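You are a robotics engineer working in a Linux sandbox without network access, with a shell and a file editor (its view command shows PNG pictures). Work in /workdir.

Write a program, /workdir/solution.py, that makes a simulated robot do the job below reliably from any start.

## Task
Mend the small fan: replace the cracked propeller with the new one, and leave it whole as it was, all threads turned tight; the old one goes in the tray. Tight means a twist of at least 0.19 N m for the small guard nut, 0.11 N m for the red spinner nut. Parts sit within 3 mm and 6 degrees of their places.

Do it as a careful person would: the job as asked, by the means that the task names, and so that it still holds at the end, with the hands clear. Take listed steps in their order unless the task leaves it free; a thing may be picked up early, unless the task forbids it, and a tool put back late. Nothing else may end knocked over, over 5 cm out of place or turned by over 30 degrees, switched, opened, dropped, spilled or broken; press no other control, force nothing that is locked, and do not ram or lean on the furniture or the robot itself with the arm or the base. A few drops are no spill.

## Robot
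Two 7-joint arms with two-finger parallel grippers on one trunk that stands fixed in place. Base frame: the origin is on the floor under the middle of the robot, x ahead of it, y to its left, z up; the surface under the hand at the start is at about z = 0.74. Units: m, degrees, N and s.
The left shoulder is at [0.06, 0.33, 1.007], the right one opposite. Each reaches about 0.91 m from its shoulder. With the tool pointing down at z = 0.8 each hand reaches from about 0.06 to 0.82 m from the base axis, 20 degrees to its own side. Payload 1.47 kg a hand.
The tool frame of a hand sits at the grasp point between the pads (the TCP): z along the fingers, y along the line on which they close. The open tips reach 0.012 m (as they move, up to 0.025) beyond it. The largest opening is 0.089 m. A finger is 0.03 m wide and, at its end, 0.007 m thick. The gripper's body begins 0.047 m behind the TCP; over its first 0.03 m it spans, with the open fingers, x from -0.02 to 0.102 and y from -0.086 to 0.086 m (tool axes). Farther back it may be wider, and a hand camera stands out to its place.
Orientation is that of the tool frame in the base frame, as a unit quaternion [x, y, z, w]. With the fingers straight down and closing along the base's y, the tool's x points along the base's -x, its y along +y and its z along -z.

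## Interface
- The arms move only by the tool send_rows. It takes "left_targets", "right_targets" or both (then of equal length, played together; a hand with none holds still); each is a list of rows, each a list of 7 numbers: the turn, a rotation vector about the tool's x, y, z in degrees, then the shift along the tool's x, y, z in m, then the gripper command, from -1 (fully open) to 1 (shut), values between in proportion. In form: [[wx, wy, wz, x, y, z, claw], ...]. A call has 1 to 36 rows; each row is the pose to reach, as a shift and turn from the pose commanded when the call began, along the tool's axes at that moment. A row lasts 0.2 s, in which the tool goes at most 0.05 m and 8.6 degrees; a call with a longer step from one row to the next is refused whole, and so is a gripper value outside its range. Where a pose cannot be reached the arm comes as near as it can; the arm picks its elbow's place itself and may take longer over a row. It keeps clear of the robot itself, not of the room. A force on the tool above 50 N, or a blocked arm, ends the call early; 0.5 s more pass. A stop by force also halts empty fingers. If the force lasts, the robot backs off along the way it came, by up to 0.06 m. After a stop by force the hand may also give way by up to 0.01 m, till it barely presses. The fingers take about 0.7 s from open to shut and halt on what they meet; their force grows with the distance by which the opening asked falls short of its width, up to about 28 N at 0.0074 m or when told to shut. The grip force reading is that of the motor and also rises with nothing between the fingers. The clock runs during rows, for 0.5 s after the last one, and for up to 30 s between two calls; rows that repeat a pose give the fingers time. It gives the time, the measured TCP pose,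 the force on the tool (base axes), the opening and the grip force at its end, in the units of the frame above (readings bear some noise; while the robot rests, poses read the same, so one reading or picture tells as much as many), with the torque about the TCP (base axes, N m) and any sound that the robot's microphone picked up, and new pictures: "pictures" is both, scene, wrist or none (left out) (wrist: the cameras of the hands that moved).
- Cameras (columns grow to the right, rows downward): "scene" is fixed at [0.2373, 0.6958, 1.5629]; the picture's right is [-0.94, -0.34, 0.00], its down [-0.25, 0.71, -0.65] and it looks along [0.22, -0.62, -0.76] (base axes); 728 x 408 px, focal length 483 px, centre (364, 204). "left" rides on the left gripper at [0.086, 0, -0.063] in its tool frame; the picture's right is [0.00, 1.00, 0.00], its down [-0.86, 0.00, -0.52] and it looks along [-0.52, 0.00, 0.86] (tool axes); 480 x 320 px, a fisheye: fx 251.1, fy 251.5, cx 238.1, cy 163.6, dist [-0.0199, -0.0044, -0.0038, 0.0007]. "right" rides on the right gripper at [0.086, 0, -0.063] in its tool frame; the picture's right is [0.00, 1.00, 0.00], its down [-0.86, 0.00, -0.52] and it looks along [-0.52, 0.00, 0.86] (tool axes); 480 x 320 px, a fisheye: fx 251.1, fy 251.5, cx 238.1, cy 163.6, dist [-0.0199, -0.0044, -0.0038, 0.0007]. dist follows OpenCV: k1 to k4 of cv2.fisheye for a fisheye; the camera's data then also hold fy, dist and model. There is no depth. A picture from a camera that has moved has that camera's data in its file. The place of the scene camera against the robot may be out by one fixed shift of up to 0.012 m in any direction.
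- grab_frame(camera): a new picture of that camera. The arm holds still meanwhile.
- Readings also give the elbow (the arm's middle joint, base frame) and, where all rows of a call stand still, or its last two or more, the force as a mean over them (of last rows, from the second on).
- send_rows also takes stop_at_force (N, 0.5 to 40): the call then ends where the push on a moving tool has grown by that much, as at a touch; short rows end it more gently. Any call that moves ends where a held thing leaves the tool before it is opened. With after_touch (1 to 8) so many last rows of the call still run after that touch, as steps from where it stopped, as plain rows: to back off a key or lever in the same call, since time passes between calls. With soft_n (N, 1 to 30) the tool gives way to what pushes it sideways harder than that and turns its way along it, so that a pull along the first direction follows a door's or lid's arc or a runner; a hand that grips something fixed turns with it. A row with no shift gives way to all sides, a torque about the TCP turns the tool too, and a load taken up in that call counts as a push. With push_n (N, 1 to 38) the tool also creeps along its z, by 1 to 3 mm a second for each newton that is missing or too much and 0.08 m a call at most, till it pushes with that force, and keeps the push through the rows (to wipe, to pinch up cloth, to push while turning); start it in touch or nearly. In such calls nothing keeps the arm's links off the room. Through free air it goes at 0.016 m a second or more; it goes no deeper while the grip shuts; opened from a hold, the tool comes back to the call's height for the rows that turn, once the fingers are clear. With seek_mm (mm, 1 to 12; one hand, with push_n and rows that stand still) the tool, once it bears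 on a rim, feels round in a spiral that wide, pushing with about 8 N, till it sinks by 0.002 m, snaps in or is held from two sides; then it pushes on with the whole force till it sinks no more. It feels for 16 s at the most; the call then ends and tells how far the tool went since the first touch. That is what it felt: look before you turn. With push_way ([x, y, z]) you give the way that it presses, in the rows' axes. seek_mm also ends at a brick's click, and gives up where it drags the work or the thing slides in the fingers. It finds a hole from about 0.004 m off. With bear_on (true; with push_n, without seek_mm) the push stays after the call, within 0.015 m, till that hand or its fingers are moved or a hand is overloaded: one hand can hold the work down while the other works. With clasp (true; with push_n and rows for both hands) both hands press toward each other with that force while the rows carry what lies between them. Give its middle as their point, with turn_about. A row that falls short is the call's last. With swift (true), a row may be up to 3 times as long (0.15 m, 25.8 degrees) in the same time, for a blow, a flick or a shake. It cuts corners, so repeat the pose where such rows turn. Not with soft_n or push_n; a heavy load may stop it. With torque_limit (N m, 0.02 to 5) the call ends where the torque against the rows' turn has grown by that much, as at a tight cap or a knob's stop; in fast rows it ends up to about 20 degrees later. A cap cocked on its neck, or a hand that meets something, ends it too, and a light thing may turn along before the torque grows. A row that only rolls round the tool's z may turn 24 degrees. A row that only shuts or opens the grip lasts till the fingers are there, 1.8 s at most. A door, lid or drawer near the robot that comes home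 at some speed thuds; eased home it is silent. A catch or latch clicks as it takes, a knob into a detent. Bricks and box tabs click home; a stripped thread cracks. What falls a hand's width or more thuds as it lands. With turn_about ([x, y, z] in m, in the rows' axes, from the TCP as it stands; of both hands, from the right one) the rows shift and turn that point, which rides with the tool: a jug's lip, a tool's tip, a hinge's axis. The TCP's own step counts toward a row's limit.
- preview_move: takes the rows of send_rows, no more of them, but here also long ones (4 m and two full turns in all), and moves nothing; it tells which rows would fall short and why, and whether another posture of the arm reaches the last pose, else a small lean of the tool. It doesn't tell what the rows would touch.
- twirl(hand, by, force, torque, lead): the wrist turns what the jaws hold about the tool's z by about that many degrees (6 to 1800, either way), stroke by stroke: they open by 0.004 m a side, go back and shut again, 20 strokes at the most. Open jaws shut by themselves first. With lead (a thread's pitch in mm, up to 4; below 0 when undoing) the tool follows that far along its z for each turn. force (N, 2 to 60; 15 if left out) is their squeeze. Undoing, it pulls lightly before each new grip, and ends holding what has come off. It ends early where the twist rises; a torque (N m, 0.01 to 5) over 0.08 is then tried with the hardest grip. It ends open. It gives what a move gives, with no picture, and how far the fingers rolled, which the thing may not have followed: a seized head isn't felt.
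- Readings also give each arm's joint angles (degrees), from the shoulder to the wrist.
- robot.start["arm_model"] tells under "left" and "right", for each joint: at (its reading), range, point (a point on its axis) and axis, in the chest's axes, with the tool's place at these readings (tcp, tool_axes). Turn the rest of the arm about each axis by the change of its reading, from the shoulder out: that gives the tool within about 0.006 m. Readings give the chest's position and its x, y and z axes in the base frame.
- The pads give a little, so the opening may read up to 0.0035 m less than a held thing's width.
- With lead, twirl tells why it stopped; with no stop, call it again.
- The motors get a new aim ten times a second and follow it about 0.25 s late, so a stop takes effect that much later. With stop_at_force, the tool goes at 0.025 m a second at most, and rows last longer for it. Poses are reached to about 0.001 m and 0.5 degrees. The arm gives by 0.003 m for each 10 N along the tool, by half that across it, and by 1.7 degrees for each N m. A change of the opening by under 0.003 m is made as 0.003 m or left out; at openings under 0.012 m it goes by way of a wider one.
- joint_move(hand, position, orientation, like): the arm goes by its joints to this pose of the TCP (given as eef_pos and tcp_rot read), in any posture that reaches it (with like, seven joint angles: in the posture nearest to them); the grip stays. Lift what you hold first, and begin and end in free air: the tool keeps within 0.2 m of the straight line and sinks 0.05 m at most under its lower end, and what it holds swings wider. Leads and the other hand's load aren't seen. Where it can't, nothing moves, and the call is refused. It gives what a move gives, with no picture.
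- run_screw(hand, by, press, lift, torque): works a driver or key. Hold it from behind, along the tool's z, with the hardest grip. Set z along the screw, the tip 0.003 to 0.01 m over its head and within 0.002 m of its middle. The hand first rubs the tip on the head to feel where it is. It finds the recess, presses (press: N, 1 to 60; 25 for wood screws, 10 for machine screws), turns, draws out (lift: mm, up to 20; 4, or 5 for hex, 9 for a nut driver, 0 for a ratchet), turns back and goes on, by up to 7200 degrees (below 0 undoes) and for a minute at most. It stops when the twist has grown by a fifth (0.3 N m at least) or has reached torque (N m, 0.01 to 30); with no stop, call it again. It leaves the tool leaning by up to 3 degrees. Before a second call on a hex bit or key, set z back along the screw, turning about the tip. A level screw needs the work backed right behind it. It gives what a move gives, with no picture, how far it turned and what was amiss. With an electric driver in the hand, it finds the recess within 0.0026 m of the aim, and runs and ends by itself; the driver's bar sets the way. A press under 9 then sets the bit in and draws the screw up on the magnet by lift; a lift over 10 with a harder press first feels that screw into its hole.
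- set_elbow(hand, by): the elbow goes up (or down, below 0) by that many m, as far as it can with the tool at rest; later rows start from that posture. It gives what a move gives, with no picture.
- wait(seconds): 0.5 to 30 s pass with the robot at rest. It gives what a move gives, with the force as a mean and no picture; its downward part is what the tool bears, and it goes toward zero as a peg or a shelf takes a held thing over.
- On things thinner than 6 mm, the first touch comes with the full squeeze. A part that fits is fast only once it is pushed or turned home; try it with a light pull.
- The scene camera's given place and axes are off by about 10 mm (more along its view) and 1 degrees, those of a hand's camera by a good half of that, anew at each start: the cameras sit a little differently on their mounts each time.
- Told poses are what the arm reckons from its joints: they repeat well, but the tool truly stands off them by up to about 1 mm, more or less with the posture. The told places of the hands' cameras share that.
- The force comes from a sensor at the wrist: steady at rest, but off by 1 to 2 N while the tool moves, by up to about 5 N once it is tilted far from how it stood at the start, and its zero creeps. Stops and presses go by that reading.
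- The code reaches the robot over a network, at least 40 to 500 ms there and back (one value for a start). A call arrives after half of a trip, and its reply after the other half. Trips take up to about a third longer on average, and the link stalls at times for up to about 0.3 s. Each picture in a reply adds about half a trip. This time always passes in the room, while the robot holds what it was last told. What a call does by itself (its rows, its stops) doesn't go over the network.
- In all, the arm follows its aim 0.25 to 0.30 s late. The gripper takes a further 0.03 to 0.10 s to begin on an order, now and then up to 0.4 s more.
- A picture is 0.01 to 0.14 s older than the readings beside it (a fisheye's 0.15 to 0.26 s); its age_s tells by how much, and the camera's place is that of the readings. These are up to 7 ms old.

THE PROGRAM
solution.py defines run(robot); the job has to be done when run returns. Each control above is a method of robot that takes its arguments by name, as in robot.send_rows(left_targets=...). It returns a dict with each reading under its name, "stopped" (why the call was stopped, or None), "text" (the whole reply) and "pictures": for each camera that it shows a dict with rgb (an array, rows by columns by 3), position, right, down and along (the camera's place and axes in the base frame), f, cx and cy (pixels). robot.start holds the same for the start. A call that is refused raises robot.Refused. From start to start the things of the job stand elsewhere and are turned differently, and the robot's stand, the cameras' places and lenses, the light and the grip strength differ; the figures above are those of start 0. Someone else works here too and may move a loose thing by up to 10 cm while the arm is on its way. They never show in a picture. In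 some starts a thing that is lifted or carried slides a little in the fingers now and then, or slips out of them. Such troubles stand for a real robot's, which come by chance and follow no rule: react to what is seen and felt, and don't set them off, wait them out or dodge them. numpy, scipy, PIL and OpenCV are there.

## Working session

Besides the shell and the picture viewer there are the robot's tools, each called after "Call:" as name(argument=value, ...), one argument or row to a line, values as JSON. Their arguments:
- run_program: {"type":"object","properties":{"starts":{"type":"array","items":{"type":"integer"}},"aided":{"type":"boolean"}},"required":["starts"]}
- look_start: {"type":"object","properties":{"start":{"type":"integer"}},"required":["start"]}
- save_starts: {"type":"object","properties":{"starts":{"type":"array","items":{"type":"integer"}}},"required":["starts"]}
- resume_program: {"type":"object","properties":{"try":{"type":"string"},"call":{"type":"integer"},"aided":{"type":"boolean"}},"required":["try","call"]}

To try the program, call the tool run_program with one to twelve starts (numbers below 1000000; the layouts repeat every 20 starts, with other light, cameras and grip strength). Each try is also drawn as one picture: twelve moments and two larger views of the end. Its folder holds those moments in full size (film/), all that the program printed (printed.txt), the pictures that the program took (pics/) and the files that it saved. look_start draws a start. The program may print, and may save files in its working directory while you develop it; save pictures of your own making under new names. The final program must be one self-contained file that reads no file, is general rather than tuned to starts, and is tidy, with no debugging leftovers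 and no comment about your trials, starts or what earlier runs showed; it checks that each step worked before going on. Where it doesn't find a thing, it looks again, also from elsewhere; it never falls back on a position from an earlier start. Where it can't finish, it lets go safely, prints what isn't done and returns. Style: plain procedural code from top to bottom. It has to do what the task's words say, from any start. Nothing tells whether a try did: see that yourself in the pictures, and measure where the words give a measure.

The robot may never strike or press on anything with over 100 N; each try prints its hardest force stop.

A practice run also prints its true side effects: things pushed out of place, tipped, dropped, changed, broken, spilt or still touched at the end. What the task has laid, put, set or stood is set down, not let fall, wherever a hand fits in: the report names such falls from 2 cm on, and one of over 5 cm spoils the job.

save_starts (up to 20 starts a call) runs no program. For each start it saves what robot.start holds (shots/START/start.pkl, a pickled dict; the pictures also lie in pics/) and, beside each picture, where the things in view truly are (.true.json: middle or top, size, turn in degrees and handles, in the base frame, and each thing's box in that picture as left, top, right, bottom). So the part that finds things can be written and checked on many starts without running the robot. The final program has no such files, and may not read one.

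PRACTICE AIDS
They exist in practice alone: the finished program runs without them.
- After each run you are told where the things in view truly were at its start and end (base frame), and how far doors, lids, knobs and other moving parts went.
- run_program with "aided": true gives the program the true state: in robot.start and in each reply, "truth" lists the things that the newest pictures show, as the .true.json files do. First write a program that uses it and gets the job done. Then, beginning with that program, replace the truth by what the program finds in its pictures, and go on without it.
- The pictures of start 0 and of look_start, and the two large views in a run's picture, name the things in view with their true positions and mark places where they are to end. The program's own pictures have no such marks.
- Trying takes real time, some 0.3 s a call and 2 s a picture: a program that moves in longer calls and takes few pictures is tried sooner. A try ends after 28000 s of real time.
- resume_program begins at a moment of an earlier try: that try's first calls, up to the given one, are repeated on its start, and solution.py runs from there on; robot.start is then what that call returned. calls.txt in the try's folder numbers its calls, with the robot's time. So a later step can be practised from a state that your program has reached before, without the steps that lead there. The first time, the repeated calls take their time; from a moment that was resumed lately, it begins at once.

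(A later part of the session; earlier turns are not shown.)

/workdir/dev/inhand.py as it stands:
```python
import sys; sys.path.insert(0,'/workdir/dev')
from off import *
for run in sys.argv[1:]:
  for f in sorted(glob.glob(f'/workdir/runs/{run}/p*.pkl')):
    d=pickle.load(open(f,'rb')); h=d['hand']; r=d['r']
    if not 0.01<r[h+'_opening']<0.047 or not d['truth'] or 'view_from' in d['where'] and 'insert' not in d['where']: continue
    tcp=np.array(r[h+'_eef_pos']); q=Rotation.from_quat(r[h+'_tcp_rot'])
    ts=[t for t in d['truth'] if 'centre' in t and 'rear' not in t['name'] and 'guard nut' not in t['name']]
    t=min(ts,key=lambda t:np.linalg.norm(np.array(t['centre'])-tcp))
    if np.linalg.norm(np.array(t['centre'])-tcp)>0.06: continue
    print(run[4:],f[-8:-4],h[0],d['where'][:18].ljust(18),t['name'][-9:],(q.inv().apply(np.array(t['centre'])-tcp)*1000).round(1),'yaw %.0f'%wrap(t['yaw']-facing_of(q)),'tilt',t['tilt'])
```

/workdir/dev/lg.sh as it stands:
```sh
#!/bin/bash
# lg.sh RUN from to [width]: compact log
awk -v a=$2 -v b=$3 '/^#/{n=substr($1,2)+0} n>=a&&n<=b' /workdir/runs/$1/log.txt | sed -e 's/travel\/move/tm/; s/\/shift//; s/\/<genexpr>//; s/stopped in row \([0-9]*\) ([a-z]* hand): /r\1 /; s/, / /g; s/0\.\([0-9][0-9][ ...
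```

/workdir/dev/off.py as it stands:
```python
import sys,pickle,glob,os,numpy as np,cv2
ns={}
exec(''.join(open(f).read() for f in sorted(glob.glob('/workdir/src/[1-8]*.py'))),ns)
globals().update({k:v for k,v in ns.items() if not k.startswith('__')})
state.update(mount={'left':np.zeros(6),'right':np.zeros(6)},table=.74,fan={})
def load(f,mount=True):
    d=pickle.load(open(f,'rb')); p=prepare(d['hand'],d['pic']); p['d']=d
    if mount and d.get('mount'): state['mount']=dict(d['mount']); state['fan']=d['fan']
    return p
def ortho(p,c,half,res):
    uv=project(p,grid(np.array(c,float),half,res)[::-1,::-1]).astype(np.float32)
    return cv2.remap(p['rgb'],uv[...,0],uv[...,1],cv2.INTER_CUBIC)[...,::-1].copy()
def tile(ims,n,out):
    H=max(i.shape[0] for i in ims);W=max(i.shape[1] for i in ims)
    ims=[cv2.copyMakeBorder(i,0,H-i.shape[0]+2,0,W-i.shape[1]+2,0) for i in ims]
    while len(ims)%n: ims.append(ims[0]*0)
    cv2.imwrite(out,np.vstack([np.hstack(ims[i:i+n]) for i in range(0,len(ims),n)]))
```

```bash
cd /workdir; dev/lg.sh 022_start25 58 72 230 | grep -v "^ \|^Trace"; python dev/inhand.py 022_start25; grep -h "fit_pin/press_pin/press" runs/022_start47/log.txt | tail -2 | cut -c1-260
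```

```text
#58 L park_pin/grip_pin/move p [.6842 .0309 .9217] fac -0.9 tilt 2.0 F [0.0 -0.2 -0.2] Tz 0.0 w .0208 
#59 L park_pin/grip_pin/lower p [.6855 .0313 .9075] fac -0.9 tilt 2.0 F [0.3 -0.2 0.2] Tz 0.0 w .0208 
#60 L park_pin/grip_pin/lower p [.6847 .0304 .9021] fac -0.9 tilt 2.0 F [-0.6 0.3 0.6] Tz -0.01 w .0208 ['r5 TOUCH']
#61 L park_pin/grip_pin/sf p [.6847 .0303 .9024] fac -0.9 tilt 2.0 F [0.2 0.1 0.4] Tz 0.0 w .0148 
#62 L park_pin p [.6844 .0313 .9451] fac -0.9 tilt 2.0 F [-0.1 0.4 0.1] Tz 0.0 w .0148 ['heard: pop']
#63 L park_pin/insert_pin/view_from/tm p [.3956 -.1356 .989] fac -90.0 tilt 2.1 F [0.2 0.1 -0.1] Tz 0.0 w .0148 
#64 L park_pin/insert_pin/view_from/tm p [.3935 -.135 .8482] fac -90.3 tilt 1.9 F [-0.1 0.0 -0.3] Tz 0.0 w .0148 
#65 pic p021 left park_pin/insert_pin/view_from/look
#66 L park_pin/insert_pin/move p [.3945 -.1565 .8109] fac -90.3 tilt 2.1 F [-0.1 -0.1 -0.2] Tz -0.01 w .0148 
#67 L park_pin/insert_pin/feel_into/lower p [.3946 -.154 .8004] fac -90.3 tilt 1.9 F [-0.1 0.1 -0.4] Tz 0.0 w .0148 
#68 L park_pin/insert_pin/feel_into/lower p [.395 -.156 .7944] fac -90.3 tilt 2.1 F [-0.1 0.3 0.0] Tz 0.0 w .0148 ['r10 TOUCH']
#69 L park_pin/insert_pin/feel_into p [.3946 -.156 .7944] fac -90.3 tilt 2.1 F [-0.3 0.1 0.0] Tz 0.0 w .0148 ['r12 TOUCH']
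#70 L park_pin/insert_pin/feel_into p [.3947 -.1555 .7941] fac -90.3 tilt 2.1 F [-0.3 0.0 2.2] Tz 0.0 w 0.0 ['r14 TOUCH']
#71 L park_pin/insert_pin/feel_into p [.3944 -.1538 .7974] fac -90.3 tilt 2.1 F [-0.2 -0.1 0.0] Tz -0.01 w 0.0 ['r4 the held thing left the tool; the commanded pose is now the measured one']
TROUBLE the held thing slipped out
<run_path>.Slipped: the held thing slipped out

During handling of the above exception another exception occurred:

UnboundLocalError: cannot access local variable 'hand' where it is not associated with a value

start25 p021 l park_pin/insert_pi guard pin [-2.9 -0.6 27.1] yaw -89 tilt 0
#117 t190.6 L fit_pin/press_pin/press  p [0.738, 0.0318, 0.9144] fac -0.7 tilt 15.7 F [-1.7, 0.4, 32.4] Tz -0.03 w 0.0 J 36 50 -21 19 
#118 t192.5 L fit_pin/press_pin/press  p [0.7378, 0.0318, 0.9151] fac -0.6 tilt 15.8 F [-2.5, 0.8, 3.7] Tz -0.04 w 0.0 J 36 50 -21 19 ['stopped in row 3 (left hand): the arm was blocked; the commanded pose is now the measured one']
```

```bash
cd /workdir && ls && ls src dev && wc -l src/*.py && cat src/10_base.py
```

```text
__pycache__
dev
pics
runs
shots
solution.py
src
src_v1
start0
v
dev:
build.sh
cam.py
e1.py
e2.py
e3.py
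e4.py
e5.py
e6.py
e7.py
e8.py
e9.py
ed.py
inhand.py
lay.py
lg.sh
lib.py
m1.py
m2.py
mk.sh
off.py
s25.py
sheet.py
x1.py
x2.py
x3.py
x4.py

src:
10_base.py
20_vision.py
30_find.py
35_find2.py
40_handle.py
80_run.py
90_dev.py
  306 src/10_base.py
  124 src/20_vision.py
   69 src/30_find.py
  106 src/35_find2.py
  266 src/40_handle.py
  241 src/80_run.py
   44 src/90_dev.py
 1156 total
"""Mend the small fan: swap the cracked propeller for the new one and leave it whole and tight.

Everything is located with the two wrist cameras. Heights are found and checked by touch.
Lengths are in m, angles in degrees; the heights of parts are counted from the table top.
"""
import cv2
import numpy as np
from scipy.ndimage import map_coordinates
from scipy.optimize import least_squares
from scipy.spatial.transform import Rotation

LEFT, RIGHT = 'left', 'right'
SIDE = {LEFT: 1, RIGHT: -1}
SHOULDER = {LEFT: np.array([0.06, 0.33, 1.007]), RIGHT: np.array([0.06, -0.33, 1.007])}
FULL_OPENING = 0.089
TIP = 0.0256                # from the TCP to the tips of the nearly shut fingers
FINGER_HALF = 0.015         # half the width of a finger
MOST_SPAN = 0.636           # from the shoulder to the wrist, the arm nearly straight
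NOMINAL_TABLE = 0.74
CLEAR = 0.25                # height at which the TCP passes over the fan
HIGH = 0.31                 # height at which the arm may change its posture

# The fan's parts.
BADGE_RADIUS, BADGE_TOP = 0.014, 0.190      # green disc on the front guard's boss
GUARD_RADIUS, GUARD_FOOT = 0.120, 0.130
PIN_CIRCLE, TAB_TOP, LUG_TOP = 0.127, 0.1345, 0.138
PIN_RADIUS, PIN_HEAD, PIN_SHANK = 0.0075, 0.014, 0.012
HOLE_RADIUS, HOLE_PITCH, BLOCK_TOP = 0.0033, 0.032, 0.016
SPINNER_HEIGHT, SPINNER_FOOT = 0.018, 0.151
HUB_RADIUS, HUB_HEIGHT, HUB_FOOT = 0.0212, 0.034, 0.117
BORE_RADIUS, BLADE_RADIUS, SHAFT_TOP = 0.0036, 0.102, 0.162
GUARD_NUT_RADIUS, GUARD_NUT_TOP = 0.025, 0.109
TRAY_RIM = 0.030

# How round things look: the colour measure in which they stand out, and rings of depth and radius.
BADGE_MARK = 'green', [(0, BADGE_RADIUS)]
BORE_MARK = 'dark', [(0, BORE_RADIUS)]
HOLE_MARK = 'dark', [(0, HOLE_RADIUS)]
PIN_MARK = 'dark', [(0, PIN_RADIUS), (PIN_HEAD, PIN_RADIUS)]
SPINNER_MARK = 'red', [(0, 0.0108), (0.006, 0.0146), (SPINNER_HEIGHT, 0.0144)]

# How the fingers take them: the TCP's height above the top, the opening before and the width in the grip.
# `twist` is the least that counts as tight, in N m.
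GUARD = dict(name='front guard', mark=BADGE_MARK, height=0.060, above=0.0115, opening=0.050, width=0.040)
SPINNER = dict(name='spinner nut', mark=SPINNER_MARK, height=SPINNER_HEIGHT, above=0.0085, opening=0.042,
               width=0.029, twist=0.11)
OLD_PROPELLER = dict(name='cracked propeller', mark=BORE_MARK, height=HUB_HEIGHT, above=0.0135, opening=0.056,
                     width=0.0424)
NEW_PROPELLER = dict(OLD_PROPELLER, name='new propeller')
GUARD_NUT = dict(name='guard nut', above=0.012, opening=0.062, width=0.049, twist=0.19)
PIN = dict(name='pin', mark=PIN_MARK, opening=0.021, width=2 * PIN_RADIUS)

state = {}


class Trouble(Exception):
    """A step did not work."""


class Missed(Trouble):
    """The fingers did not get the thing."""


class Slipped(Trouble):
    """The held thing is no longer between the fingers."""


# ---------------------------------------------------------------- geometry

def unit(angle):
    angle = np.radians(angle)
    return np.stack([np.cos(angle), np.sin(angle), np.zeros_like(angle)], -1)


def up(height):
    return np.array([0.0, 0.0, height])


def level(point, z):
    return np.array([point[0], point[1], z])


def apart(a, b):
    return np.linalg.norm((np.asarray(a) - b)[..., :2], axis=-1)


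def bearing(vector):
    return np.degrees(np.arctan2(vector[..., 1], vector[..., 0]))


def wrap(angle, period=360):
    return (angle + period / 2) % period - period / 2


def spin(angle):
    return Rotation.from_euler('z', angle, degrees=True)


def down(facing, lean=0):
    """Fingers down, the camera on the side `facing`; with lean the fingers point to that side."""
    return spin(facing + 180) * Rotation.from_quat([0, 1, 0, 0]) * Rotation.from_euler('y', lean, degrees=True)


def facing_of(rotation):
    return bearing(rotation.apply([0, 1, 0])) + 90


def outward(hand, point):
    return bearing(point - SHOULDER[hand])


def winding(hand, point, facing):
    """How far the wrist is wound from its stop, 0 to 360, with the camera on the side `facing`."""
    return (SIDE[hand] * (facing - outward(hand, point)) + 180) % 360


def facing_at(hand, point, wound):
    return outward(hand, point) + SIDE[hand] * (wound - 180)


def span(hand, point, rotation):
    along = rotation.apply([0, 0, 1])
    reach = point - 0.247 * along - SHOULDER[hand]
    across = reach - along * (reach @ along)
    return np.linalg.norm(reach - 0.076 * across / np.linalg.norm(across))


def within_reach(hand, point, rotation):
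    """The rotation, tipped away from the shoulder as far as the arm's length asks for."""
    axis = unit(outward(hand, point) - 90)
    for tip in range(45):
        tipped = Rotation.from_rotvec(axis * tip, degrees=True) * rotation
        if span(hand, point, tipped) <= MOST_SPAN:
            break
    return tipped


# ---------------------------------------------------------------- motion

def reading(hand, name):
    return np.array(state['now'][f'{hand}_{name}'], float)


def place(hand):
    return reading(hand, 'eef_pos')


def attitude(hand):
    return Rotation.from_quat(reading(hand, 'tcp_rot'))


def take_reply(reply):
    state['now'] = reply
    if 'left the tool' in reply['text']:
        raise Slipped('the held thing slipped out')
    return reply


def send(hand, rows, **options):
    """Play rows of turn and shift with the present gripper order; True if a guard ended them."""
    claw = 1 - 2 * state['opening'][hand] / FULL_OPENING
    rows = [[*map(float, row), claw] for row in rows]
    stopped = take_reply(state['robot'].send_rows(**{f'{hand}_targets': rows}, **options))['stopped']
    guarded = 'stop_at_force' in options or 'torque_limit' in options
    if stopped and not (guarded and 'asked' in stopped):
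        raise Trouble(stopped)
    return bool(stopped)


def follow(hand, poses):
    """Play poses given in the base frame, with further rows put in where the tool turns too fast."""
    steps = [(place(hand), attitude(hand))]
    for point, rotation in poses:
        start, first = steps[-1]
        turn = (first.inv() * rotation).as_rotvec()
        count = int(np.degrees(np.linalg.norm(turn)) / 7.9) + 1
        steps += [(start + (point - start) * part, first * Rotation.from_rotvec(turn * part))
                  for part in np.arange(1, count + 1) / count]
    for first in range(1, len(steps), 22):
        here, back = place(hand), attitude(hand).inv()
        send(hand, [[*(back * rotation).as_rotvec(degrees=True), *back.apply(point - here)]
                    for point, rotation in steps[first:first + 22]])


def wound_now(hand):
    wound = winding(hand, place(hand), facing_of(attitude(hand)))
    return wound + 360 * round((reading(hand, 'joint angles')[6] + 175 - wound) / 360)


def move(hand, *points, rotation=None, step=0.04, hold=0):
    """Go through the points; the tool turns on the longest leg, the way round that the wrist allows."""
    start, first = place(hand), attitude(hand)
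    last = first if rotation is None else rotation
    facing = facing_of(first)
    turn = wrap(facing_of(last) - facing)
    if rotation is not None:
        wound = winding(hand, points[-1], facing_of(last))
        turn += SIDE[hand] * 360 * round((wound - wound_now(hand) - SIDE[hand] * turn) / 360)
    tilt = (first.inv() * spin(-turn) * last).as_rotvec(degrees=True)
    legs = list(zip([start, *points], points))
    turning = int(np.argmax([apart(a, b) for a, b in legs]))
    poses = []
    for number, (a, b) in enumerate(legs):
        swing = np.hypot(turn, np.linalg.norm(tilt)) if number == turning else 0
        count = int(np.ceil(max(1, np.linalg.norm(b - a) / step, swing / 7.5)))
        for part in np.arange(1, count + 1) / count:
            done = np.clip(number - turning + part, 0, 1)
            point = a + (b - a) * part
            turned = spin(turn * done) * first * Rotation.from_rotvec(tilt * done, degrees=True)
            poses.append((point, within_reach(hand, point, turned)))
    follow(hand, poses + poses[-1:] * hold)


def reach(hand, point, rotation):
    """Go high over the point by the joints, which also puts the elbow back in its best place."""
    z = state['table'] + HIGH
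    if place(hand)[2] < z - 0.01:
        move(hand, level(place(hand), z), step=0.048)
    over = level(point, max(z, point[2]))
    posture = [-SIDE[hand] * outward(hand, over), 20, 0, 90, 0, 80, winding(hand, over, facing_of(rotation)) - 180]
    rotation = within_reach(hand, over, rotation)
    for _ in range(2):
        try:
            take_reply(state['robot'].joint_move(hand=hand, position=over.tolist(), like=np.array(posture).tolist(),
                                                 orientation=rotation.as_quat().tolist()))
            return
        except state['robot'].Refused:
            move(hand, over, rotation=rotation)


def travel(hand, point, rotation, height=CLEAR, step=0.04, hold=1):
    """Go to the point by way of the given height over the table."""
    here, z = place(hand), state['table'] + height
    over = level(point, max(z, point[2])) if apart(here, point) > 0.01 else point
    rise = [level(here, z)] if here[2] < z - 0.002 and apart(here, point) > 0.01 else []
    arrives = over[2] < point[2] + 0.002
    move(hand, *rise, over, rotation=rotation, step=step, hold=hold * arrives)
    if np.linalg.norm(place(hand) - over) > 0.005:
        reach(hand, point, rotation)
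        arrives = False
    if not arrives:
        move(hand, point, rotation=rotation, step=step, hold=hold)


def shift(hand, *legs, step=0.01, **options):
    """Move along straight legs without turning; True if a guard ended the move."""
    steps = []
    for leg in legs:
        count = int(np.ceil(np.linalg.norm(leg) / step)) or 1
        steps += [attitude(hand).inv().apply(leg) / count] * count
    return any(send(hand, [[0, 0, 0, *to] for to in np.cumsum(steps[first:first + 36], 0)], **options)
               for first in range(0, len(steps), 36))


def touch(hand, lowest, force=3.0, step=0.002):
    """Lower the TCP to `lowest` at most; True if it met something on the way."""
    return shift(hand, up(lowest - place(hand)[2]), step=step, stop_at_force=force)


def lower(hand, goal, beyond=0.0, force=3.0, step=0.002):
    """Feel down to the goal, and `beyond` it, correcting sideways on the way; True if it met something."""
    if place(hand)[2] > goal[2] + 0.008:
        way = goal + up(0.005) - place(hand)
        if shift(hand, level(way, -0.002), up(way[2] + 0.002), step=0.003, stop_at_force=force):
            return True
    way = goal - place(hand)
    return shift(hand, level(way, way[2] / 2), up(way[2] / 2 - beyond), step=step, stop_at_force=force)


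def press(hand, force, lowest):
    """Push straight down, giving way sideways, until the force or the height is reached or something snaps in.

    The hand then eases off without lifting. Returns whether there was a snap.
    """
    zero, back, aim = reading(hand, 'wrist_force'), attitude(hand).inv(), place(hand)
    snapped = False
    for _ in range(18):
        push = reading(hand, 'wrist_force') - zero
        if snapped or push[2] > force or place(hand)[2] < lowest:
            break
        step = level(0.0003 * push, -0.003)
        aim += step
        send(hand, [[0, 0, 0, *back.apply(step)]] * 3)
        snapped = 'snap' in state['now']['text']
    shift(hand, place(hand) - aim, step=0.004)
    return snapped


def set_fingers(hand, opening):
    state['opening'][hand] = opening
    send(hand, [[0] * 6])
    return float(reading(hand, 'opening'))


def rest(hand):
    """Take the hand aside, out of the other one's way."""
    aside = np.array([0.30, SIDE[hand] * 0.53, state['table'] + 0.35])
    if apart(place(hand), aside) > 0.03:
        reach(hand, aside, down(facing_at(hand, aside, np.clip(wound_now(hand), 60, 300))))


def work_with(hand):
    rest(RIGHT if hand == LEFT else LEFT)
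    return hand
```

```bash
cd /workdir && cat src/20_vision.py src/30_find.py src/35_find2.py
```

```text
# ---------------------------------------------------------------- pictures

def look(hand):
    """A new picture from the hand's camera, with the colour measures that tell the parts apart."""
    return prepare(hand, state['robot'].grab_frame(camera=hand)['pictures'][hand])


def prepare(hand, picture):
    red, green, blue = cv2.GaussianBlur(picture['rgb'].astype(np.float32), (0, 0), 0.7).transpose(2, 0, 1)
    left, _, right = np.linalg.svd(np.array([picture['right'], picture['down'], picture['along']], float).T)
    total = red + green + blue + 20
    return dict(picture, hand=hand, axes=left @ right,
                green=3 * (green - red) / total, red=3 * (red - green) / total, warm=3 * (red - blue) / total,
                dark=-np.log(total))


def camera(picture, mount=None):
    mount = state['mount'][picture['hand']] if mount is None else mount
    return (picture['position'] + picture['axes'] @ mount[:3],
            picture['axes'] @ Rotation.from_rotvec(mount[3:]).as_matrix())


def project(picture, points, mount=None):
    eye, axes = camera(picture, mount)
    seen = (points - eye) @ axes
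    aside = np.hypot(seen[..., 0], seen[..., 1]) + 1e-12
    angle = np.arctan2(aside, seen[..., 2])
    bent = angle * np.polyval([*picture['dist'][::-1], 1], np.minimum(angle, 1.2) ** 2) / aside
    return np.stack([picture['cx'] + picture['f'] * seen[..., 0] * bent,
                     picture['cy'] + picture['fy'] * seen[..., 1] * bent], -1)


def sample(picture, measure, points, last_row=320):
    """The picture's measure where it shows these points; NaN outside the picture."""
    column, row = np.moveaxis(project(picture, points), -1, 0)
    values = map_coordinates(picture[measure], [row, column], order=1, cval=np.nan)
    inside = (np.hypot(column - picture['cx'], row - picture['cy']) < 250) & (row < last_row)
    return np.where(inside, values, np.nan)


def grid(middle, half, pitch):
    steps = np.arange(-half, half + pitch / 2, pitch)
    x, y = np.meshgrid(steps, steps, indexing='ij')
    return middle + np.stack([x, y, np.zeros_like(x)], -1)


def outline(picture, top, rings, count):
    """Points on the silhouette of an upright round thing, relative to its top, and their outward directions."""
    normals = unit(np.arange(count) * 360 / count)
    depths, radii = np.transpose(rings)
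    eye = camera(picture)[0] - top
    shrink = eye[2] / (eye[2] + depths)
    ring = (np.outer(normals @ eye, 1 - shrink) + radii * shrink).argmax(1)
    return radii[ring, None] * normals - np.outer(depths[ring], up(1)), normals


def contrast(picture, mark, tops, band):
    """For each possible top: by how much the mark's measure falls across nearly all of its silhouette."""
    measure, rings = mark
    rim, normals = outline(picture, tops.reshape(-1, 3).mean(0), rings, 16)
    points = tops[..., None, :] + rim
    fall = sample(picture, measure, points - band * normals) - sample(picture, measure, points + band * normals)
    return np.sort(np.nan_to_num(fall, nan=-1.0), -1)[..., 2:10].mean(-1)


def fit_round(picture, mark, top, band):
    """Fit the silhouette to the nearest edges: the top, the change of radius and the share of edges that agree."""
    measure, rings = mark
    steps = np.linspace(-band, band, 33)
    grown = 0.0
    for _ in range(3):
        rim, normals = outline(picture, top, rings, 48)
        profiles = sample(picture, measure, top + rim[:, None] + normals[:, None] * (grown + steps[:, None]))
        falls = np.nan_to_num(-np.gradient(profiles, axis=1))
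        strongest = falls.max(1, keepdims=True)
        weights = np.clip(falls - 0.6 * strongest, 0, None) + 1e-12
        weights *= np.abs(steps - steps[falls.argmax(1), None]) < 0.5 * band
        edges = weights @ steps / weights.sum(1)
        design = np.column_stack([normals[:, :2], np.ones(len(normals))])
        trust = np.clip(strongest[:, 0] / (np.median(strongest) + 1e-9), 0, 1)
        misses = np.zeros(len(normals))
        for _ in range(6):
            weight = trust / (1 + (misses / 0.0003) ** 2)
            change = np.linalg.lstsq(design * weight[:, None], edges * weight, rcond=None)[0]
            misses = design @ change - edges
        top = top + level(change, 0)
        grown += np.clip(change[2], -band / 2, band / 2)
    return top, grown, np.mean((np.abs(misses) < 0.0006) & (trust > 0.3))


def best_cell(cells, scores):
    return cells[np.unravel_index(scores.argmax(), scores.shape)]


def find_round(picture, mark, guess, half):
    """The top of a round thing within `half` of the guess, or None."""
    radius = np.max(mark[1], 0)[1]
    band = min(0.0025, 0.6 * radius)
    tops = grid(guess, half, max(0.6 * band, half / 70))
    scores = contrast(picture, mark, tops, band)
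    if scores.max() < 0.1:
        return None
    top, grown, agreeing = fit_round(picture, mark, best_cell(tops, scores), band)
    pixel = np.linalg.norm(camera(picture)[0] - top) / picture['f']
    if agreeing < 0.45 or abs(grown) > 0.0003 + 0.15 * radius + 1.2 * pixel:
        return None
    return top


def view_from(hand, point, rotation, offset, height=CLEAR):
    """Take a picture with the point at this offset in the tool's frame."""
    travel(hand, point - rotation.apply(offset), rotation, height, hold=2)
    return look(hand)


def views_round(hand, point):
    """Pictures of the table round a point, from high up and from one side after another."""
    set_fingers(hand, FULL_OPENING)
    for wound, aside in ((180, 0.05), (80, 0.05), (280, 0.05), (180, -0.08), (40, 0.12), (320, 0.12)):
        facing = facing_at(hand, point, wound)
        reach(hand, point + aside * unit(facing), down(facing))
        yield look(hand)


# ---------------------------------------------------------------- finding things

def badge_scores(picture, tops):
    """How much each place looks like the badge: a pale green disc in a white ring."""
    ring = tops[..., None, :] + (BADGE_RADIUS + 0.004) * unit(np.arange(0, 360, 30))
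    white = (np.abs(sample(picture, 'green', ring)) < 0.17) & (sample(picture, 'warm', ring) < 0.4)
    return contrast(picture, BADGE_MARK, tops, 0.004).clip(0) * white.mean(-1) ** 2


def find_fan(hand):
    """Roughly, the green badge on the front guard: the place on which two pictures agree."""
    z = state['table'] + BADGE_TOP
    tops = grid(np.array([0.52, -0.02, z]), 0.24, 0.003)
    pictures = [prepare(side, state['robot'].start['pictures'][side]) for side in (LEFT, RIGHT)]
    scores = [badge_scores(picture, tops) for picture in pictures]
    for x, y, wound in ((0.50, -0.12, 60), (0.48, 0.05, 45), (0.52, -0.10, 130), (0.40, -0.22, 40)):
        spot = np.array([x, y, z + 0.18])
        travel(hand, spot, down(facing_at(hand, spot, wound)), hold=2)
        scores.append(badge_scores(look(hand), tops))
        agreed = np.sort([cv2.dilate(score, np.ones((7, 7))) for score in scores], 0)[-2]
        seen = np.where(agreed > 0.17, scores[-1], 0)
        if seen.max() > 0.17:
            return best_cell(tops, seen)
    raise Trouble('the fan was not found')


def calibrate(hand, badge):
    """Work out how the hand's camera really sits, from views of the badge and one touch on it."""
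    views = []

    def adjust(height=None):
        def misses(x):
            errors = [project(picture, x[6:], x[:6]) - pixel for picture, pixel in views]
            felt = (x[8] - badge[2]) / 0.02 if height is None else (x[8] - height) / 0.0001
            return np.r_[np.ravel(errors) / 0.4, x[:3] / 0.005, x[3:6] / 0.01, felt]
        fit = least_squares(misses, np.r_[state['mount'][hand], badge], loss='soft_l1', f_scale=2, x_scale=0.001)
        state['mount'][hand] = fit.x[:6]
        return fit.x[6:], np.median(np.abs(fit.fun[:2 * len(views)])) * 0.4

    for wound, lean, offset in ((60, 0, [0, 0, 0.05]), (60, 0, [0.065, 0.06, 0.05]), (120, 0, [0.06, -0.06, 0.05]),
                                (180, 0, [0, 0, 0.05]), (180, 20, [0.06, 0, 0.12]), (240, 0, [0.06, 0.06, 0.05]),
                                (300, 0, [0.06, -0.06, 0.05]), (300, 0, [0, 0, 0.05])):
        rotation = down(facing_at(hand, badge, wound), lean)
        picture = view_from(hand, badge, rotation, offset, height=0.23)
        top = find_round(picture, BADGE_MARK, badge, 0.025)
        if top is not None:
            views.append((picture, project(picture, top)))
    if len(views) < 5:
        raise Trouble(f'the {hand} camera does not see the fan well enough')
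    badge, _ = adjust()
    set_fingers(hand, 0)
    move(hand, badge + up(TIP + 0.012))
    if not touch(hand, badge[2] + TIP - 0.018):
        raise Trouble('the front guard was not felt where it was seen')
    height = place(hand)[2] - TIP
    shift(hand, up(0.04), step=0.02)
    badge, _ = adjust(height)
    for number, (picture, pixel) in enumerate(views):
        top = find_round(picture, BADGE_MARK, badge, 0.004)
        if top is not None:
            views[number] = picture, project(picture, top)
    badge, error = adjust(height)
    if error > 1.5:
        raise Trouble(f'the views of the {hand} camera do not agree')
    state['fan'][hand] = badge - up(BADGE_TOP)
    state['table'] = badge[2] - BADGE_TOP
    return [picture for picture, _ in views]


def table_view(picture, measure, cells):
    """The measure at the cells, leaving out the rows in which the fingers stand."""
    return sample(picture, measure, cells, last_row=205)


def largest_patch(mask):
    count, labels, stats, _ = cv2.connectedComponentsWithStats(mask.astype(np.uint8))
    return labels == 1 + stats[1:, cv2.CC_STAT_AREA].argmax() if count > 1 else mask


def room(pictures, cells):
    """For each cell, the distance to the nearest thing on the table, or to a little beyond its near edge."""
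    seen = np.zeros(cells.shape[:2], bool)
    taken = np.zeros(cells.shape[:2], bool)
    for picture in pictures:
        green, warm, dark = (table_view(picture, measure, cells) for measure in ('green', 'warm', 'dark'))
        wood = (green < -0.1) & (green > -0.5) & (warm > 0.3)
        if wood.sum() > 100:
            shade = np.nan_to_num(dark - np.median(dark[wood])).astype(np.float32)
            sharp = shade - cv2.morphologyEx(shade, cv2.MORPH_OPEN, np.ones((17, 17), np.uint8)) > 0.3
            sharp &= cv2.morphologyEx(cv2.medianBlur(shade, 3), cv2.MORPH_GRADIENT, np.ones((3, 3), np.uint8)) > 0.25
            other = (warm < np.median(warm[wood]) - 0.22) | (green < np.median(green[wood]) - 0.22)
            seen |= ~np.isnan(green)
            taken |= ~np.isnan(green) & (sharp | other)
    free = seen & (cv2.morphologyEx(taken.astype(np.uint8), cv2.MORPH_OPEN, np.ones((2, 2), np.uint8)) == 0)
    pitch = apart(cells[0, 0], cells[0, 1])
    edge = np.argmax(free.sum(1) > 0.7 * seen.sum(1) + 10)
    free[max(0, edge - round(0.016 / pitch)):edge + 2] = free[edge + 2]
    return cv2.distanceTransform(np.pad(free, 1).astype(np.uint8), cv2.DIST_L2, cv2.DIST_MASK_PRECISE)[1:-1, 1:-1] * pitch


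def find_tray(picture, around):
    """The tray's middle, its turn and its half sides, or None."""
    cells = grid(level(around, state['table'] + TRAY_RIM), 0.36, 0.002)
    red = sample(picture, 'red', cells) > 0.5
    patch = largest_patch(cv2.morphologyEx(red.astype(np.uint8), cv2.MORPH_OPEN, np.ones((3, 3), np.uint8)) > 0)
    if patch.sum() * 0.002 ** 2 < 0.02:
        return None
    middle, sides, turn = cv2.minAreaRect((cells[patch][:, :2] * 1000).astype(np.float32))
    if min(sides) < 210 or max(sides) > 280:
        return None
    return level(np.array(middle) / 1000, state['table']), turn, np.array(sides) / 2000


def find_block(picture, around):
    """The three holes of the pin block, or None."""
    cells = grid(level(around, state['table'] + BLOCK_TOP), 0.2, 0.0015)
    scores = contrast(picture, HOLE_MARK, cells, 0.003)
    peaks = (scores == cv2.dilate(scores, np.ones((7, 7)))) & (scores > 0.2)
    peaks &= sample(picture, 'warm', cells + [0.008, 0, 0]) > 0.3
    holes, scores = cells[peaks], scores[peaks]
    best, found = 0, None
    for middle, score in zip(holes, scores):
        ends = np.flatnonzero(np.abs(apart(holes, middle) - HOLE_PITCH) < 0.004)
        for a in ends:
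            for b in ends:
                if apart((holes[a] + holes[b]) / 2, middle) < 0.002 and min(score, scores[a], scores[b]) > best:
                    best, found = min(score, scores[a], scores[b]), [holes[a], middle, holes[b]]
    return found


def pin_bearings(pictures, fan):
    """Where the three black pins stand round the fan."""
    angles = np.arange(0, 120, 0.5)[:, None] + [0, 120, 240]
    tops = fan + PIN_CIRCLE * unit(angles) + up(TAB_TOP + PIN_HEAD)
    scores = np.zeros(len(angles))
    for picture in pictures:
        for pin in range(3):
            scores += contrast(picture, ('dark', [(0, PIN_RADIUS)]), tops[:, pin], 0.004).clip(0)
    return wrap(angles[scores.argmax(), 0], 120) + np.array([0, 120, 240])


def blade_turn(picture, measure, hub):
    """The direction of a propeller's blades, up to a third of a turn."""
    angles = np.arange(0, 360, 3.0)
    rings = hub + np.arange(0.045, 0.09, 0.005)[:, None, None] * unit(angles) - up(HUB_HEIGHT / 2)
    values = sample(picture, measure, rings)
    values = np.nan_to_num(values - np.nanmean(values))
    return np.degrees(np.angle((values * np.exp(3j * np.radians(angles))).sum())) / 3


def find_propeller(picture, around, half):
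    """Roughly, the top of the new propeller's hub, or None."""
    cells = grid(level(around, state['table'] + HUB_HEIGHT / 2), half, 0.003)
    green = sample(picture, 'green', cells)
    patches = cv2.morphologyEx((green > 0.1).astype(np.uint8), cv2.MORPH_CLOSE, np.ones((3, 3), np.uint8))
    count, labels = cv2.connectedComponents(patches)
    vivid = np.bincount(labels[green > 0.55], minlength=count + 1)[1:]
    if vivid.max() * 0.003 ** 2 < 0.002:
        return None
    middle = cells[labels == 1 + vivid.argmax()].mean(0)
    return level(middle, state['table'] + HUB_HEIGHT)


def tab_turn(picture, badge):
    """The direction of the front guard's tabs, up to a third of a turn, when it lies on the table."""
    angles = np.arange(0, 360, 0.25)
    rings = badge + np.array([0.1315, 0.133, 0.1345])[:, None, None] * unit(angles) - up(BADGE_TOP - TAB_TOP)
    white = -sample(picture, 'warm', rings).mean(0)
    white = np.nan_to_num(white - np.nanmedian(white)).reshape(3, -1).sum(0)
    wide = sum(np.roll(white, by) for by in range(-18, 19))
    near = wide.argmax() + np.arange(-32, 33)
    weights = np.clip(white.take(near, mode='wrap') / (wide.max() / 37) - 0.3, 0, 0.4)
    return weights @ near / weights.sum() * 0.25
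```

```bash
cd /workdir && cat src/40_handle.py
```

```text
# ---------------------------------------------------------------- handling

def hand_outline(point, facing):
    """Points round the gripper and its camera, seen from above."""
    corners = np.array([[0.12, 0.025], [0.12, -0.025], [0.03, 0.08], [0.03, -0.08], [-0.03, 0.08], [-0.03, -0.08],
                        [-0.045, 0]])
    return point + corners[:, :1] * unit(facing) + corners[:, 1:] * unit(facing + 90)


def gap_to_fan(points):
    """How far the points stay from the fan's rim and lugs, seen from above."""
    fan = state['fan'][RIGHT]
    lugs = [apart(points, fan + PIN_CIRCLE * unit(angle)) - 0.017 for angle in state['lugs']]
    return np.min([apart(points, fan) - GUARD_RADIUS, *lugs], 0)


def best_facing(hand, point, choices):
    """Of these facings the one that keeps the wrist off its stops and the hand off the fan, with least turning."""
    def cost(facing):
        wound = winding(hand, point, facing)
        beside = point[2] < state['table'] + LUG_TOP - 0.02 and apart(point, state['fan'][hand]) > 0.1
        crowding = max(0, 0.03 - gap_to_fan(hand_outline(point, facing)).min()) if beside else 0
        return 100 * max(0, abs(wound - 180) - 155) + 20000 * crowding + abs(wound - wound_now(hand))
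    return min(choices, key=cost)


def grip(hand, thing, top):
    """From just above, take a round thing by its upper end and note where that sits in the tool's frame."""
    if lower(hand, top + up(thing['above']), step=0.003) and place(hand)[2] > top[2] + thing['above'] + 0.004:
        shift(hand, up(0.02))
        raise Missed(f"the fingers came down on the {thing['name']}")
    if abs(set_fingers(hand, 0) - thing['width']) > 0.003:
        let_go(hand, thing)
        raise Missed(f"the fingers did not close on the {thing['name']}")
    note_held(hand, top)


def note_held(hand, top):
    """The shut fingers centre a thing between them; along them it stays where it was seen."""
    state['held'] = attitude(hand).inv().apply(top - place(hand)) * [1, 0, 1]


def let_go(hand, thing, rise=0.035):
    set_fingers(hand, thing['opening'])
    shift(hand, up(0.012), up(rise - 0.012), step=0.012)


def held_top(hand):
    return place(hand) + attitude(hand).apply(state['held'])


def take(hand, thing, top, facing):
    """Grip a thing whose place is well known."""
    set_fingers(hand, thing['opening'])
    reach(hand, top, down(facing))
    move(hand, top + up(0.04), rotation=down(facing))
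    grip(hand, thing, top)


def pick(hand, thing, top, facing):
    """Look closely at a thing that should be at `top` and grip it."""
    rotation = down(facing)
    set_fingers(hand, thing['opening'])
    reach(hand, top, rotation)
    top = find_round(view_from(hand, top, rotation, [0.02, 0, 0.06]), thing['mark'], top, 0.012)
    if top is None:
        raise Missed(f"the {thing['name']} is not where it was seen")
    move(hand, top + up(0.04), rotation=rotation)
    grip(hand, thing, top)


def check_held(hand, thing):
    if reading(hand, 'opening') < thing['width'] - 0.006:
        raise Slipped(f"the {thing['name']} slipped out")


def carry(hand, thing, top, rotation, height):
    """Take the held thing, by way of the TCP height given, to where its top is at `top`."""
    travel(hand, top - rotation.apply(state['held']), rotation, height, step=0.03, hold=2)
    check_held(hand, thing)


def set_down(hand, thing, foot, rotation, height):
    """Stand the held thing on the spot and note where its top is."""
    top = foot + up(thing['height'])
    carry(hand, thing, top + up(0.05), rotation, height)
    if not touch(hand, place(hand)[2] - 0.06, step=0.003):
        raise Trouble(f"nothing was felt under the {thing['name']}")
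    if held_top(hand)[2] > top[2] + 0.013:
        raise Trouble(f"something is in the way of the {thing['name']}")
    state['at'][thing['name']] = level(held_top(hand), top[2])
    let_go(hand, thing)


def feel_into(hand, aim, sink):
    """Find a hole by touch. With the TCP at `aim` the held thing should just meet the hole's mouth.

    The highest touch marks the rim, so a thing that has slid down in the fingers is allowed for.
    """
    facing = facing_of(attitude(hand))
    offsets = [(0, 0), (1.2, 0), (-1.2, 0), (2.4, 0), (-2.4, 0), (0.6, 1), (0.6, -1), (-0.6, 1), (-0.6, -1),
               (3.6, 0), (-3.6, 0), (1.8, 1), (1.8, -1), (-1.8, 1), (-1.8, -1), (4.8, 0), (-4.8, 0),
               (0, 2), (0, -2), (3, 1), (3, -1), (-3, 1), (-3, -1)]
    spots = [aim + (x * unit(facing) + y * unit(facing + 90)) / 1000 for x, y in offsets]
    rim, number = aim[2], 0
    lower(hand, aim, sink, step=0.001)
    for _ in range(len(spots) + 6):
        z = place(hand)[2]
        if z < rim - 0.0022:
            return
        if z > rim + 0.0018:
            rim, number = z, 0 if number else 1
        else:
            number += 1
        if number == len(spots):
            break
        lift = rim + 0.0025 - z
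        shift(hand, up(lift), level(spots[number] - place(hand), 0), up(-0.0025 - sink), step=0.0012, stop_at_force=3)
    shift(hand, up(0.02))
    raise Trouble('the hole was not felt')


def feel_height(hand, top):
    """The height of a flat top, by a light touch with the shut fingers."""
    set_fingers(hand, 0)
    move(hand, top + up(TIP + 0.014))
    lower(hand, top + up(TIP), 0.006)
    height = place(hand)[2] - TIP
    shift(hand, up(0.03), step=0.015)
    return height


# ---------------------------------------------------------------- pins

PIN_INSET = 0.004           # a pin is held this far off the pads' middle, to keep them clear of the guard's wires


def plan_pin(angle, hole):
    """Which hand takes the pin at this lug, and how it leans to reach it."""
    for lean in range(0, 32, 2):
        for hand in (RIGHT, LEFT):
            over = state['fan'][hand] + (PIN_CIRCLE + PIN_INSET) * unit(angle) + up(0.195)
            if (span(hand, over, down(angle, lean)) <= MOST_SPAN and abs(winding(hand, over, angle) - 180) < 166
                    and span(hand, hole + up(0.06), down(0)) <= MOST_SPAN):
                return dict(hand=hand, angle=angle, lean=lean, hole=hole)
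    raise Trouble('a pin is out of reach')


def grip_pin(hand, top, rotation, depth, beyond):
    """Look closely at a pin that should stand at `top` and grip its head, `depth` deep or as deep as it goes."""
    set_fingers(hand, PIN['opening'])
    reach(hand, top - rotation.apply([0.035, 0, 0.08]), rotation)
    top = find_round(view_from(hand, top, rotation, [0.035, 0, 0.08]), PIN_MARK, top, 0.008)
    if top is None:
        raise Missed('a pin is not where it should be')
    goal = top - up(depth) + PIN_INSET * unit(facing_of(rotation)) - rotation.apply([0, 0, TIP])
    move(hand, level(goal, place(hand)[2] - 0.02), goal + up(0.02), rotation=rotation, step=0.03)
    lower(hand, goal, beyond)
    if place(hand)[2] > goal[2] + depth - 0.005 or abs(set_fingers(hand, 0) - PIN['width']) > 0.002:
        let_go(hand, PIN)
        raise Missed('the fingers did not get a pin')
    note_held(hand, top)
    return top


def insert_pin(hand, mouth, rotation, trust=1.0):
    """Take the held pin to a hole and feel its shank into it; `trust` is the weight of the hole as now seen."""
    seen = find_round(view_from(hand, mouth, rotation, [0.015, 0, 0.095]), HOLE_MARK, mouth, 0.006)
    check_held(hand, PIN)
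    if seen is None:
        raise Trouble('the hole for a pin is not to be seen')
    aim = mouth + trust * (seen - mouth) + up(PIN_HEAD + PIN_SHANK) - rotation.apply(state['held'])
    move(hand, level(aim, place(hand)[2] - 0.01), aim + up(0.014), rotation=rotation, step=0.02)
    check_held(hand, PIN)
    feel_into(hand, aim, 0.006)
    return seen


def at_block(pin):
    row = bearing(state['holes'][2] - state['holes'][0])
    return down(best_facing(pin['hand'], pin['hole'], (row, row + 180)), pin['lean'])


def park_pin(pin):
    hand = work_with(pin['hand'])
    top = state['fan'][hand] + PIN_CIRCLE * unit(pin['angle']) + up(TAB_TOP + PIN_HEAD)
    pin['home'] = grip_pin(hand, top, down(pin['angle'], pin['lean']), TAB_TOP + PIN_HEAD - LUG_TOP, 0.003)
    shift(hand, up(0.042), step=0.003)
    if reading(hand, 'opening') < 0.01:
        raise Missed('a pin did not come out')
    rotation = at_block(pin)
    hole = insert_pin(hand, pin['hole'], rotation)
    touch(hand, place(hand)[2] - 0.012, force=5)
    let_go(hand, dict(PIN, opening=0.03), 0.05)
    if find_round(look(hand), PIN_MARK, hole + up(PIN_HEAD), 0.004) is None:
        raise Trouble('a pin does not stand in the block')


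def fit_pin(pin):
    hand = work_with(pin['hand'])
    depth = PIN_HEAD - 0.0012 - (FINGER_HALF + PIN_INSET) * np.sin(np.radians(pin['lean']))
    grip_pin(hand, pin['hole'] + up(PIN_HEAD), at_block(pin), depth, 0)
    shift(hand, up(0.02), step=0.005)
    rotation = down(pin['angle'], pin['lean'])
    insert_pin(hand, pin['home'] - up(PIN_HEAD), rotation, 0.6)
    press(hand, 30, pin['home'][2] - rotation.apply(state['held'])[2] + 0.0015)
    let_go(hand, PIN, 0.026)
    for _ in range(3):
        if press_pin(pin):
            return
        grip_pin(hand, pin['home'] + up(0.005), rotation, 0.011, 0)
        let_go(hand, PIN, 0.026)
    raise Trouble('a pin did not go home')


def press_pin(pin):
    """Press the pin's head with the shut fingers; True if it is then as low as it was at first."""
    hand, rotation = pin['hand'], down(pin['angle'], pin['lean'])
    set_fingers(hand, 0)
    inset = min(PIN_INSET + 0.002 * pin['lean'], FINGER_HALF - 0.002)
    goal = pin['home'] + inset * unit(pin['angle']) - rotation.apply([0, 0, TIP])
    goal += up(min(FINGER_HALF, inset + PIN_RADIUS) * np.sin(np.radians(pin['lean'])))
    move(hand, goal + up(0.013), rotation=rotation, hold=1)
    lower(hand, goal, 0.004)
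    print('done: pin stands', place(hand)[2] - goal[2])
    snapped = press(hand, 38, goal[2] - 0.003)
    proud = place(hand)[2] - goal[2]
    print('done: pin pressed', snapped, proud)
    shift(hand, up(0.03), step=0.01)
    return -0.003 < proud < (0.003 if snapped else 0.001)


# ---------------------------------------------------------------- threads

def twirl(hand, thing, **options):
    text = take_reply(state['robot'].twirl(hand=hand, **options))['text']
    state['opening'][hand] = 0 if 'still held' in text else thing['opening']
    return text


def unscrew(hand):
    for _ in range(6):
        if 'still held' in twirl(hand, SPINNER, by=-1500, force=28, lead=-1):
            return
    raise Trouble('the spinner nut did not come off')


def withstands(hand, twist):
    """Whether the nut between the fingers stands up to this twist within a few degrees."""
    set_fingers(hand, 0)
    zero = reading(hand, 'torque')[2]
    for _ in range(6):
        send(hand, [[0, 0, 0.5, 0, 0, 0]] * 3)
        if reading(hand, 'torque')[2] - zero > twist:
            return True
    return False


def tighten(hand, nut):
    for _ in range(7):
        text = twirl(hand, nut, by=1500, force=20, lead=1, torque=1.4 * nut['twist'])
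        if 'rose to the torque' in text and withstands(hand, 1.3 * nut['twist']):
            return
    raise Trouble(f"the {nut['name']} did not get tight")
```

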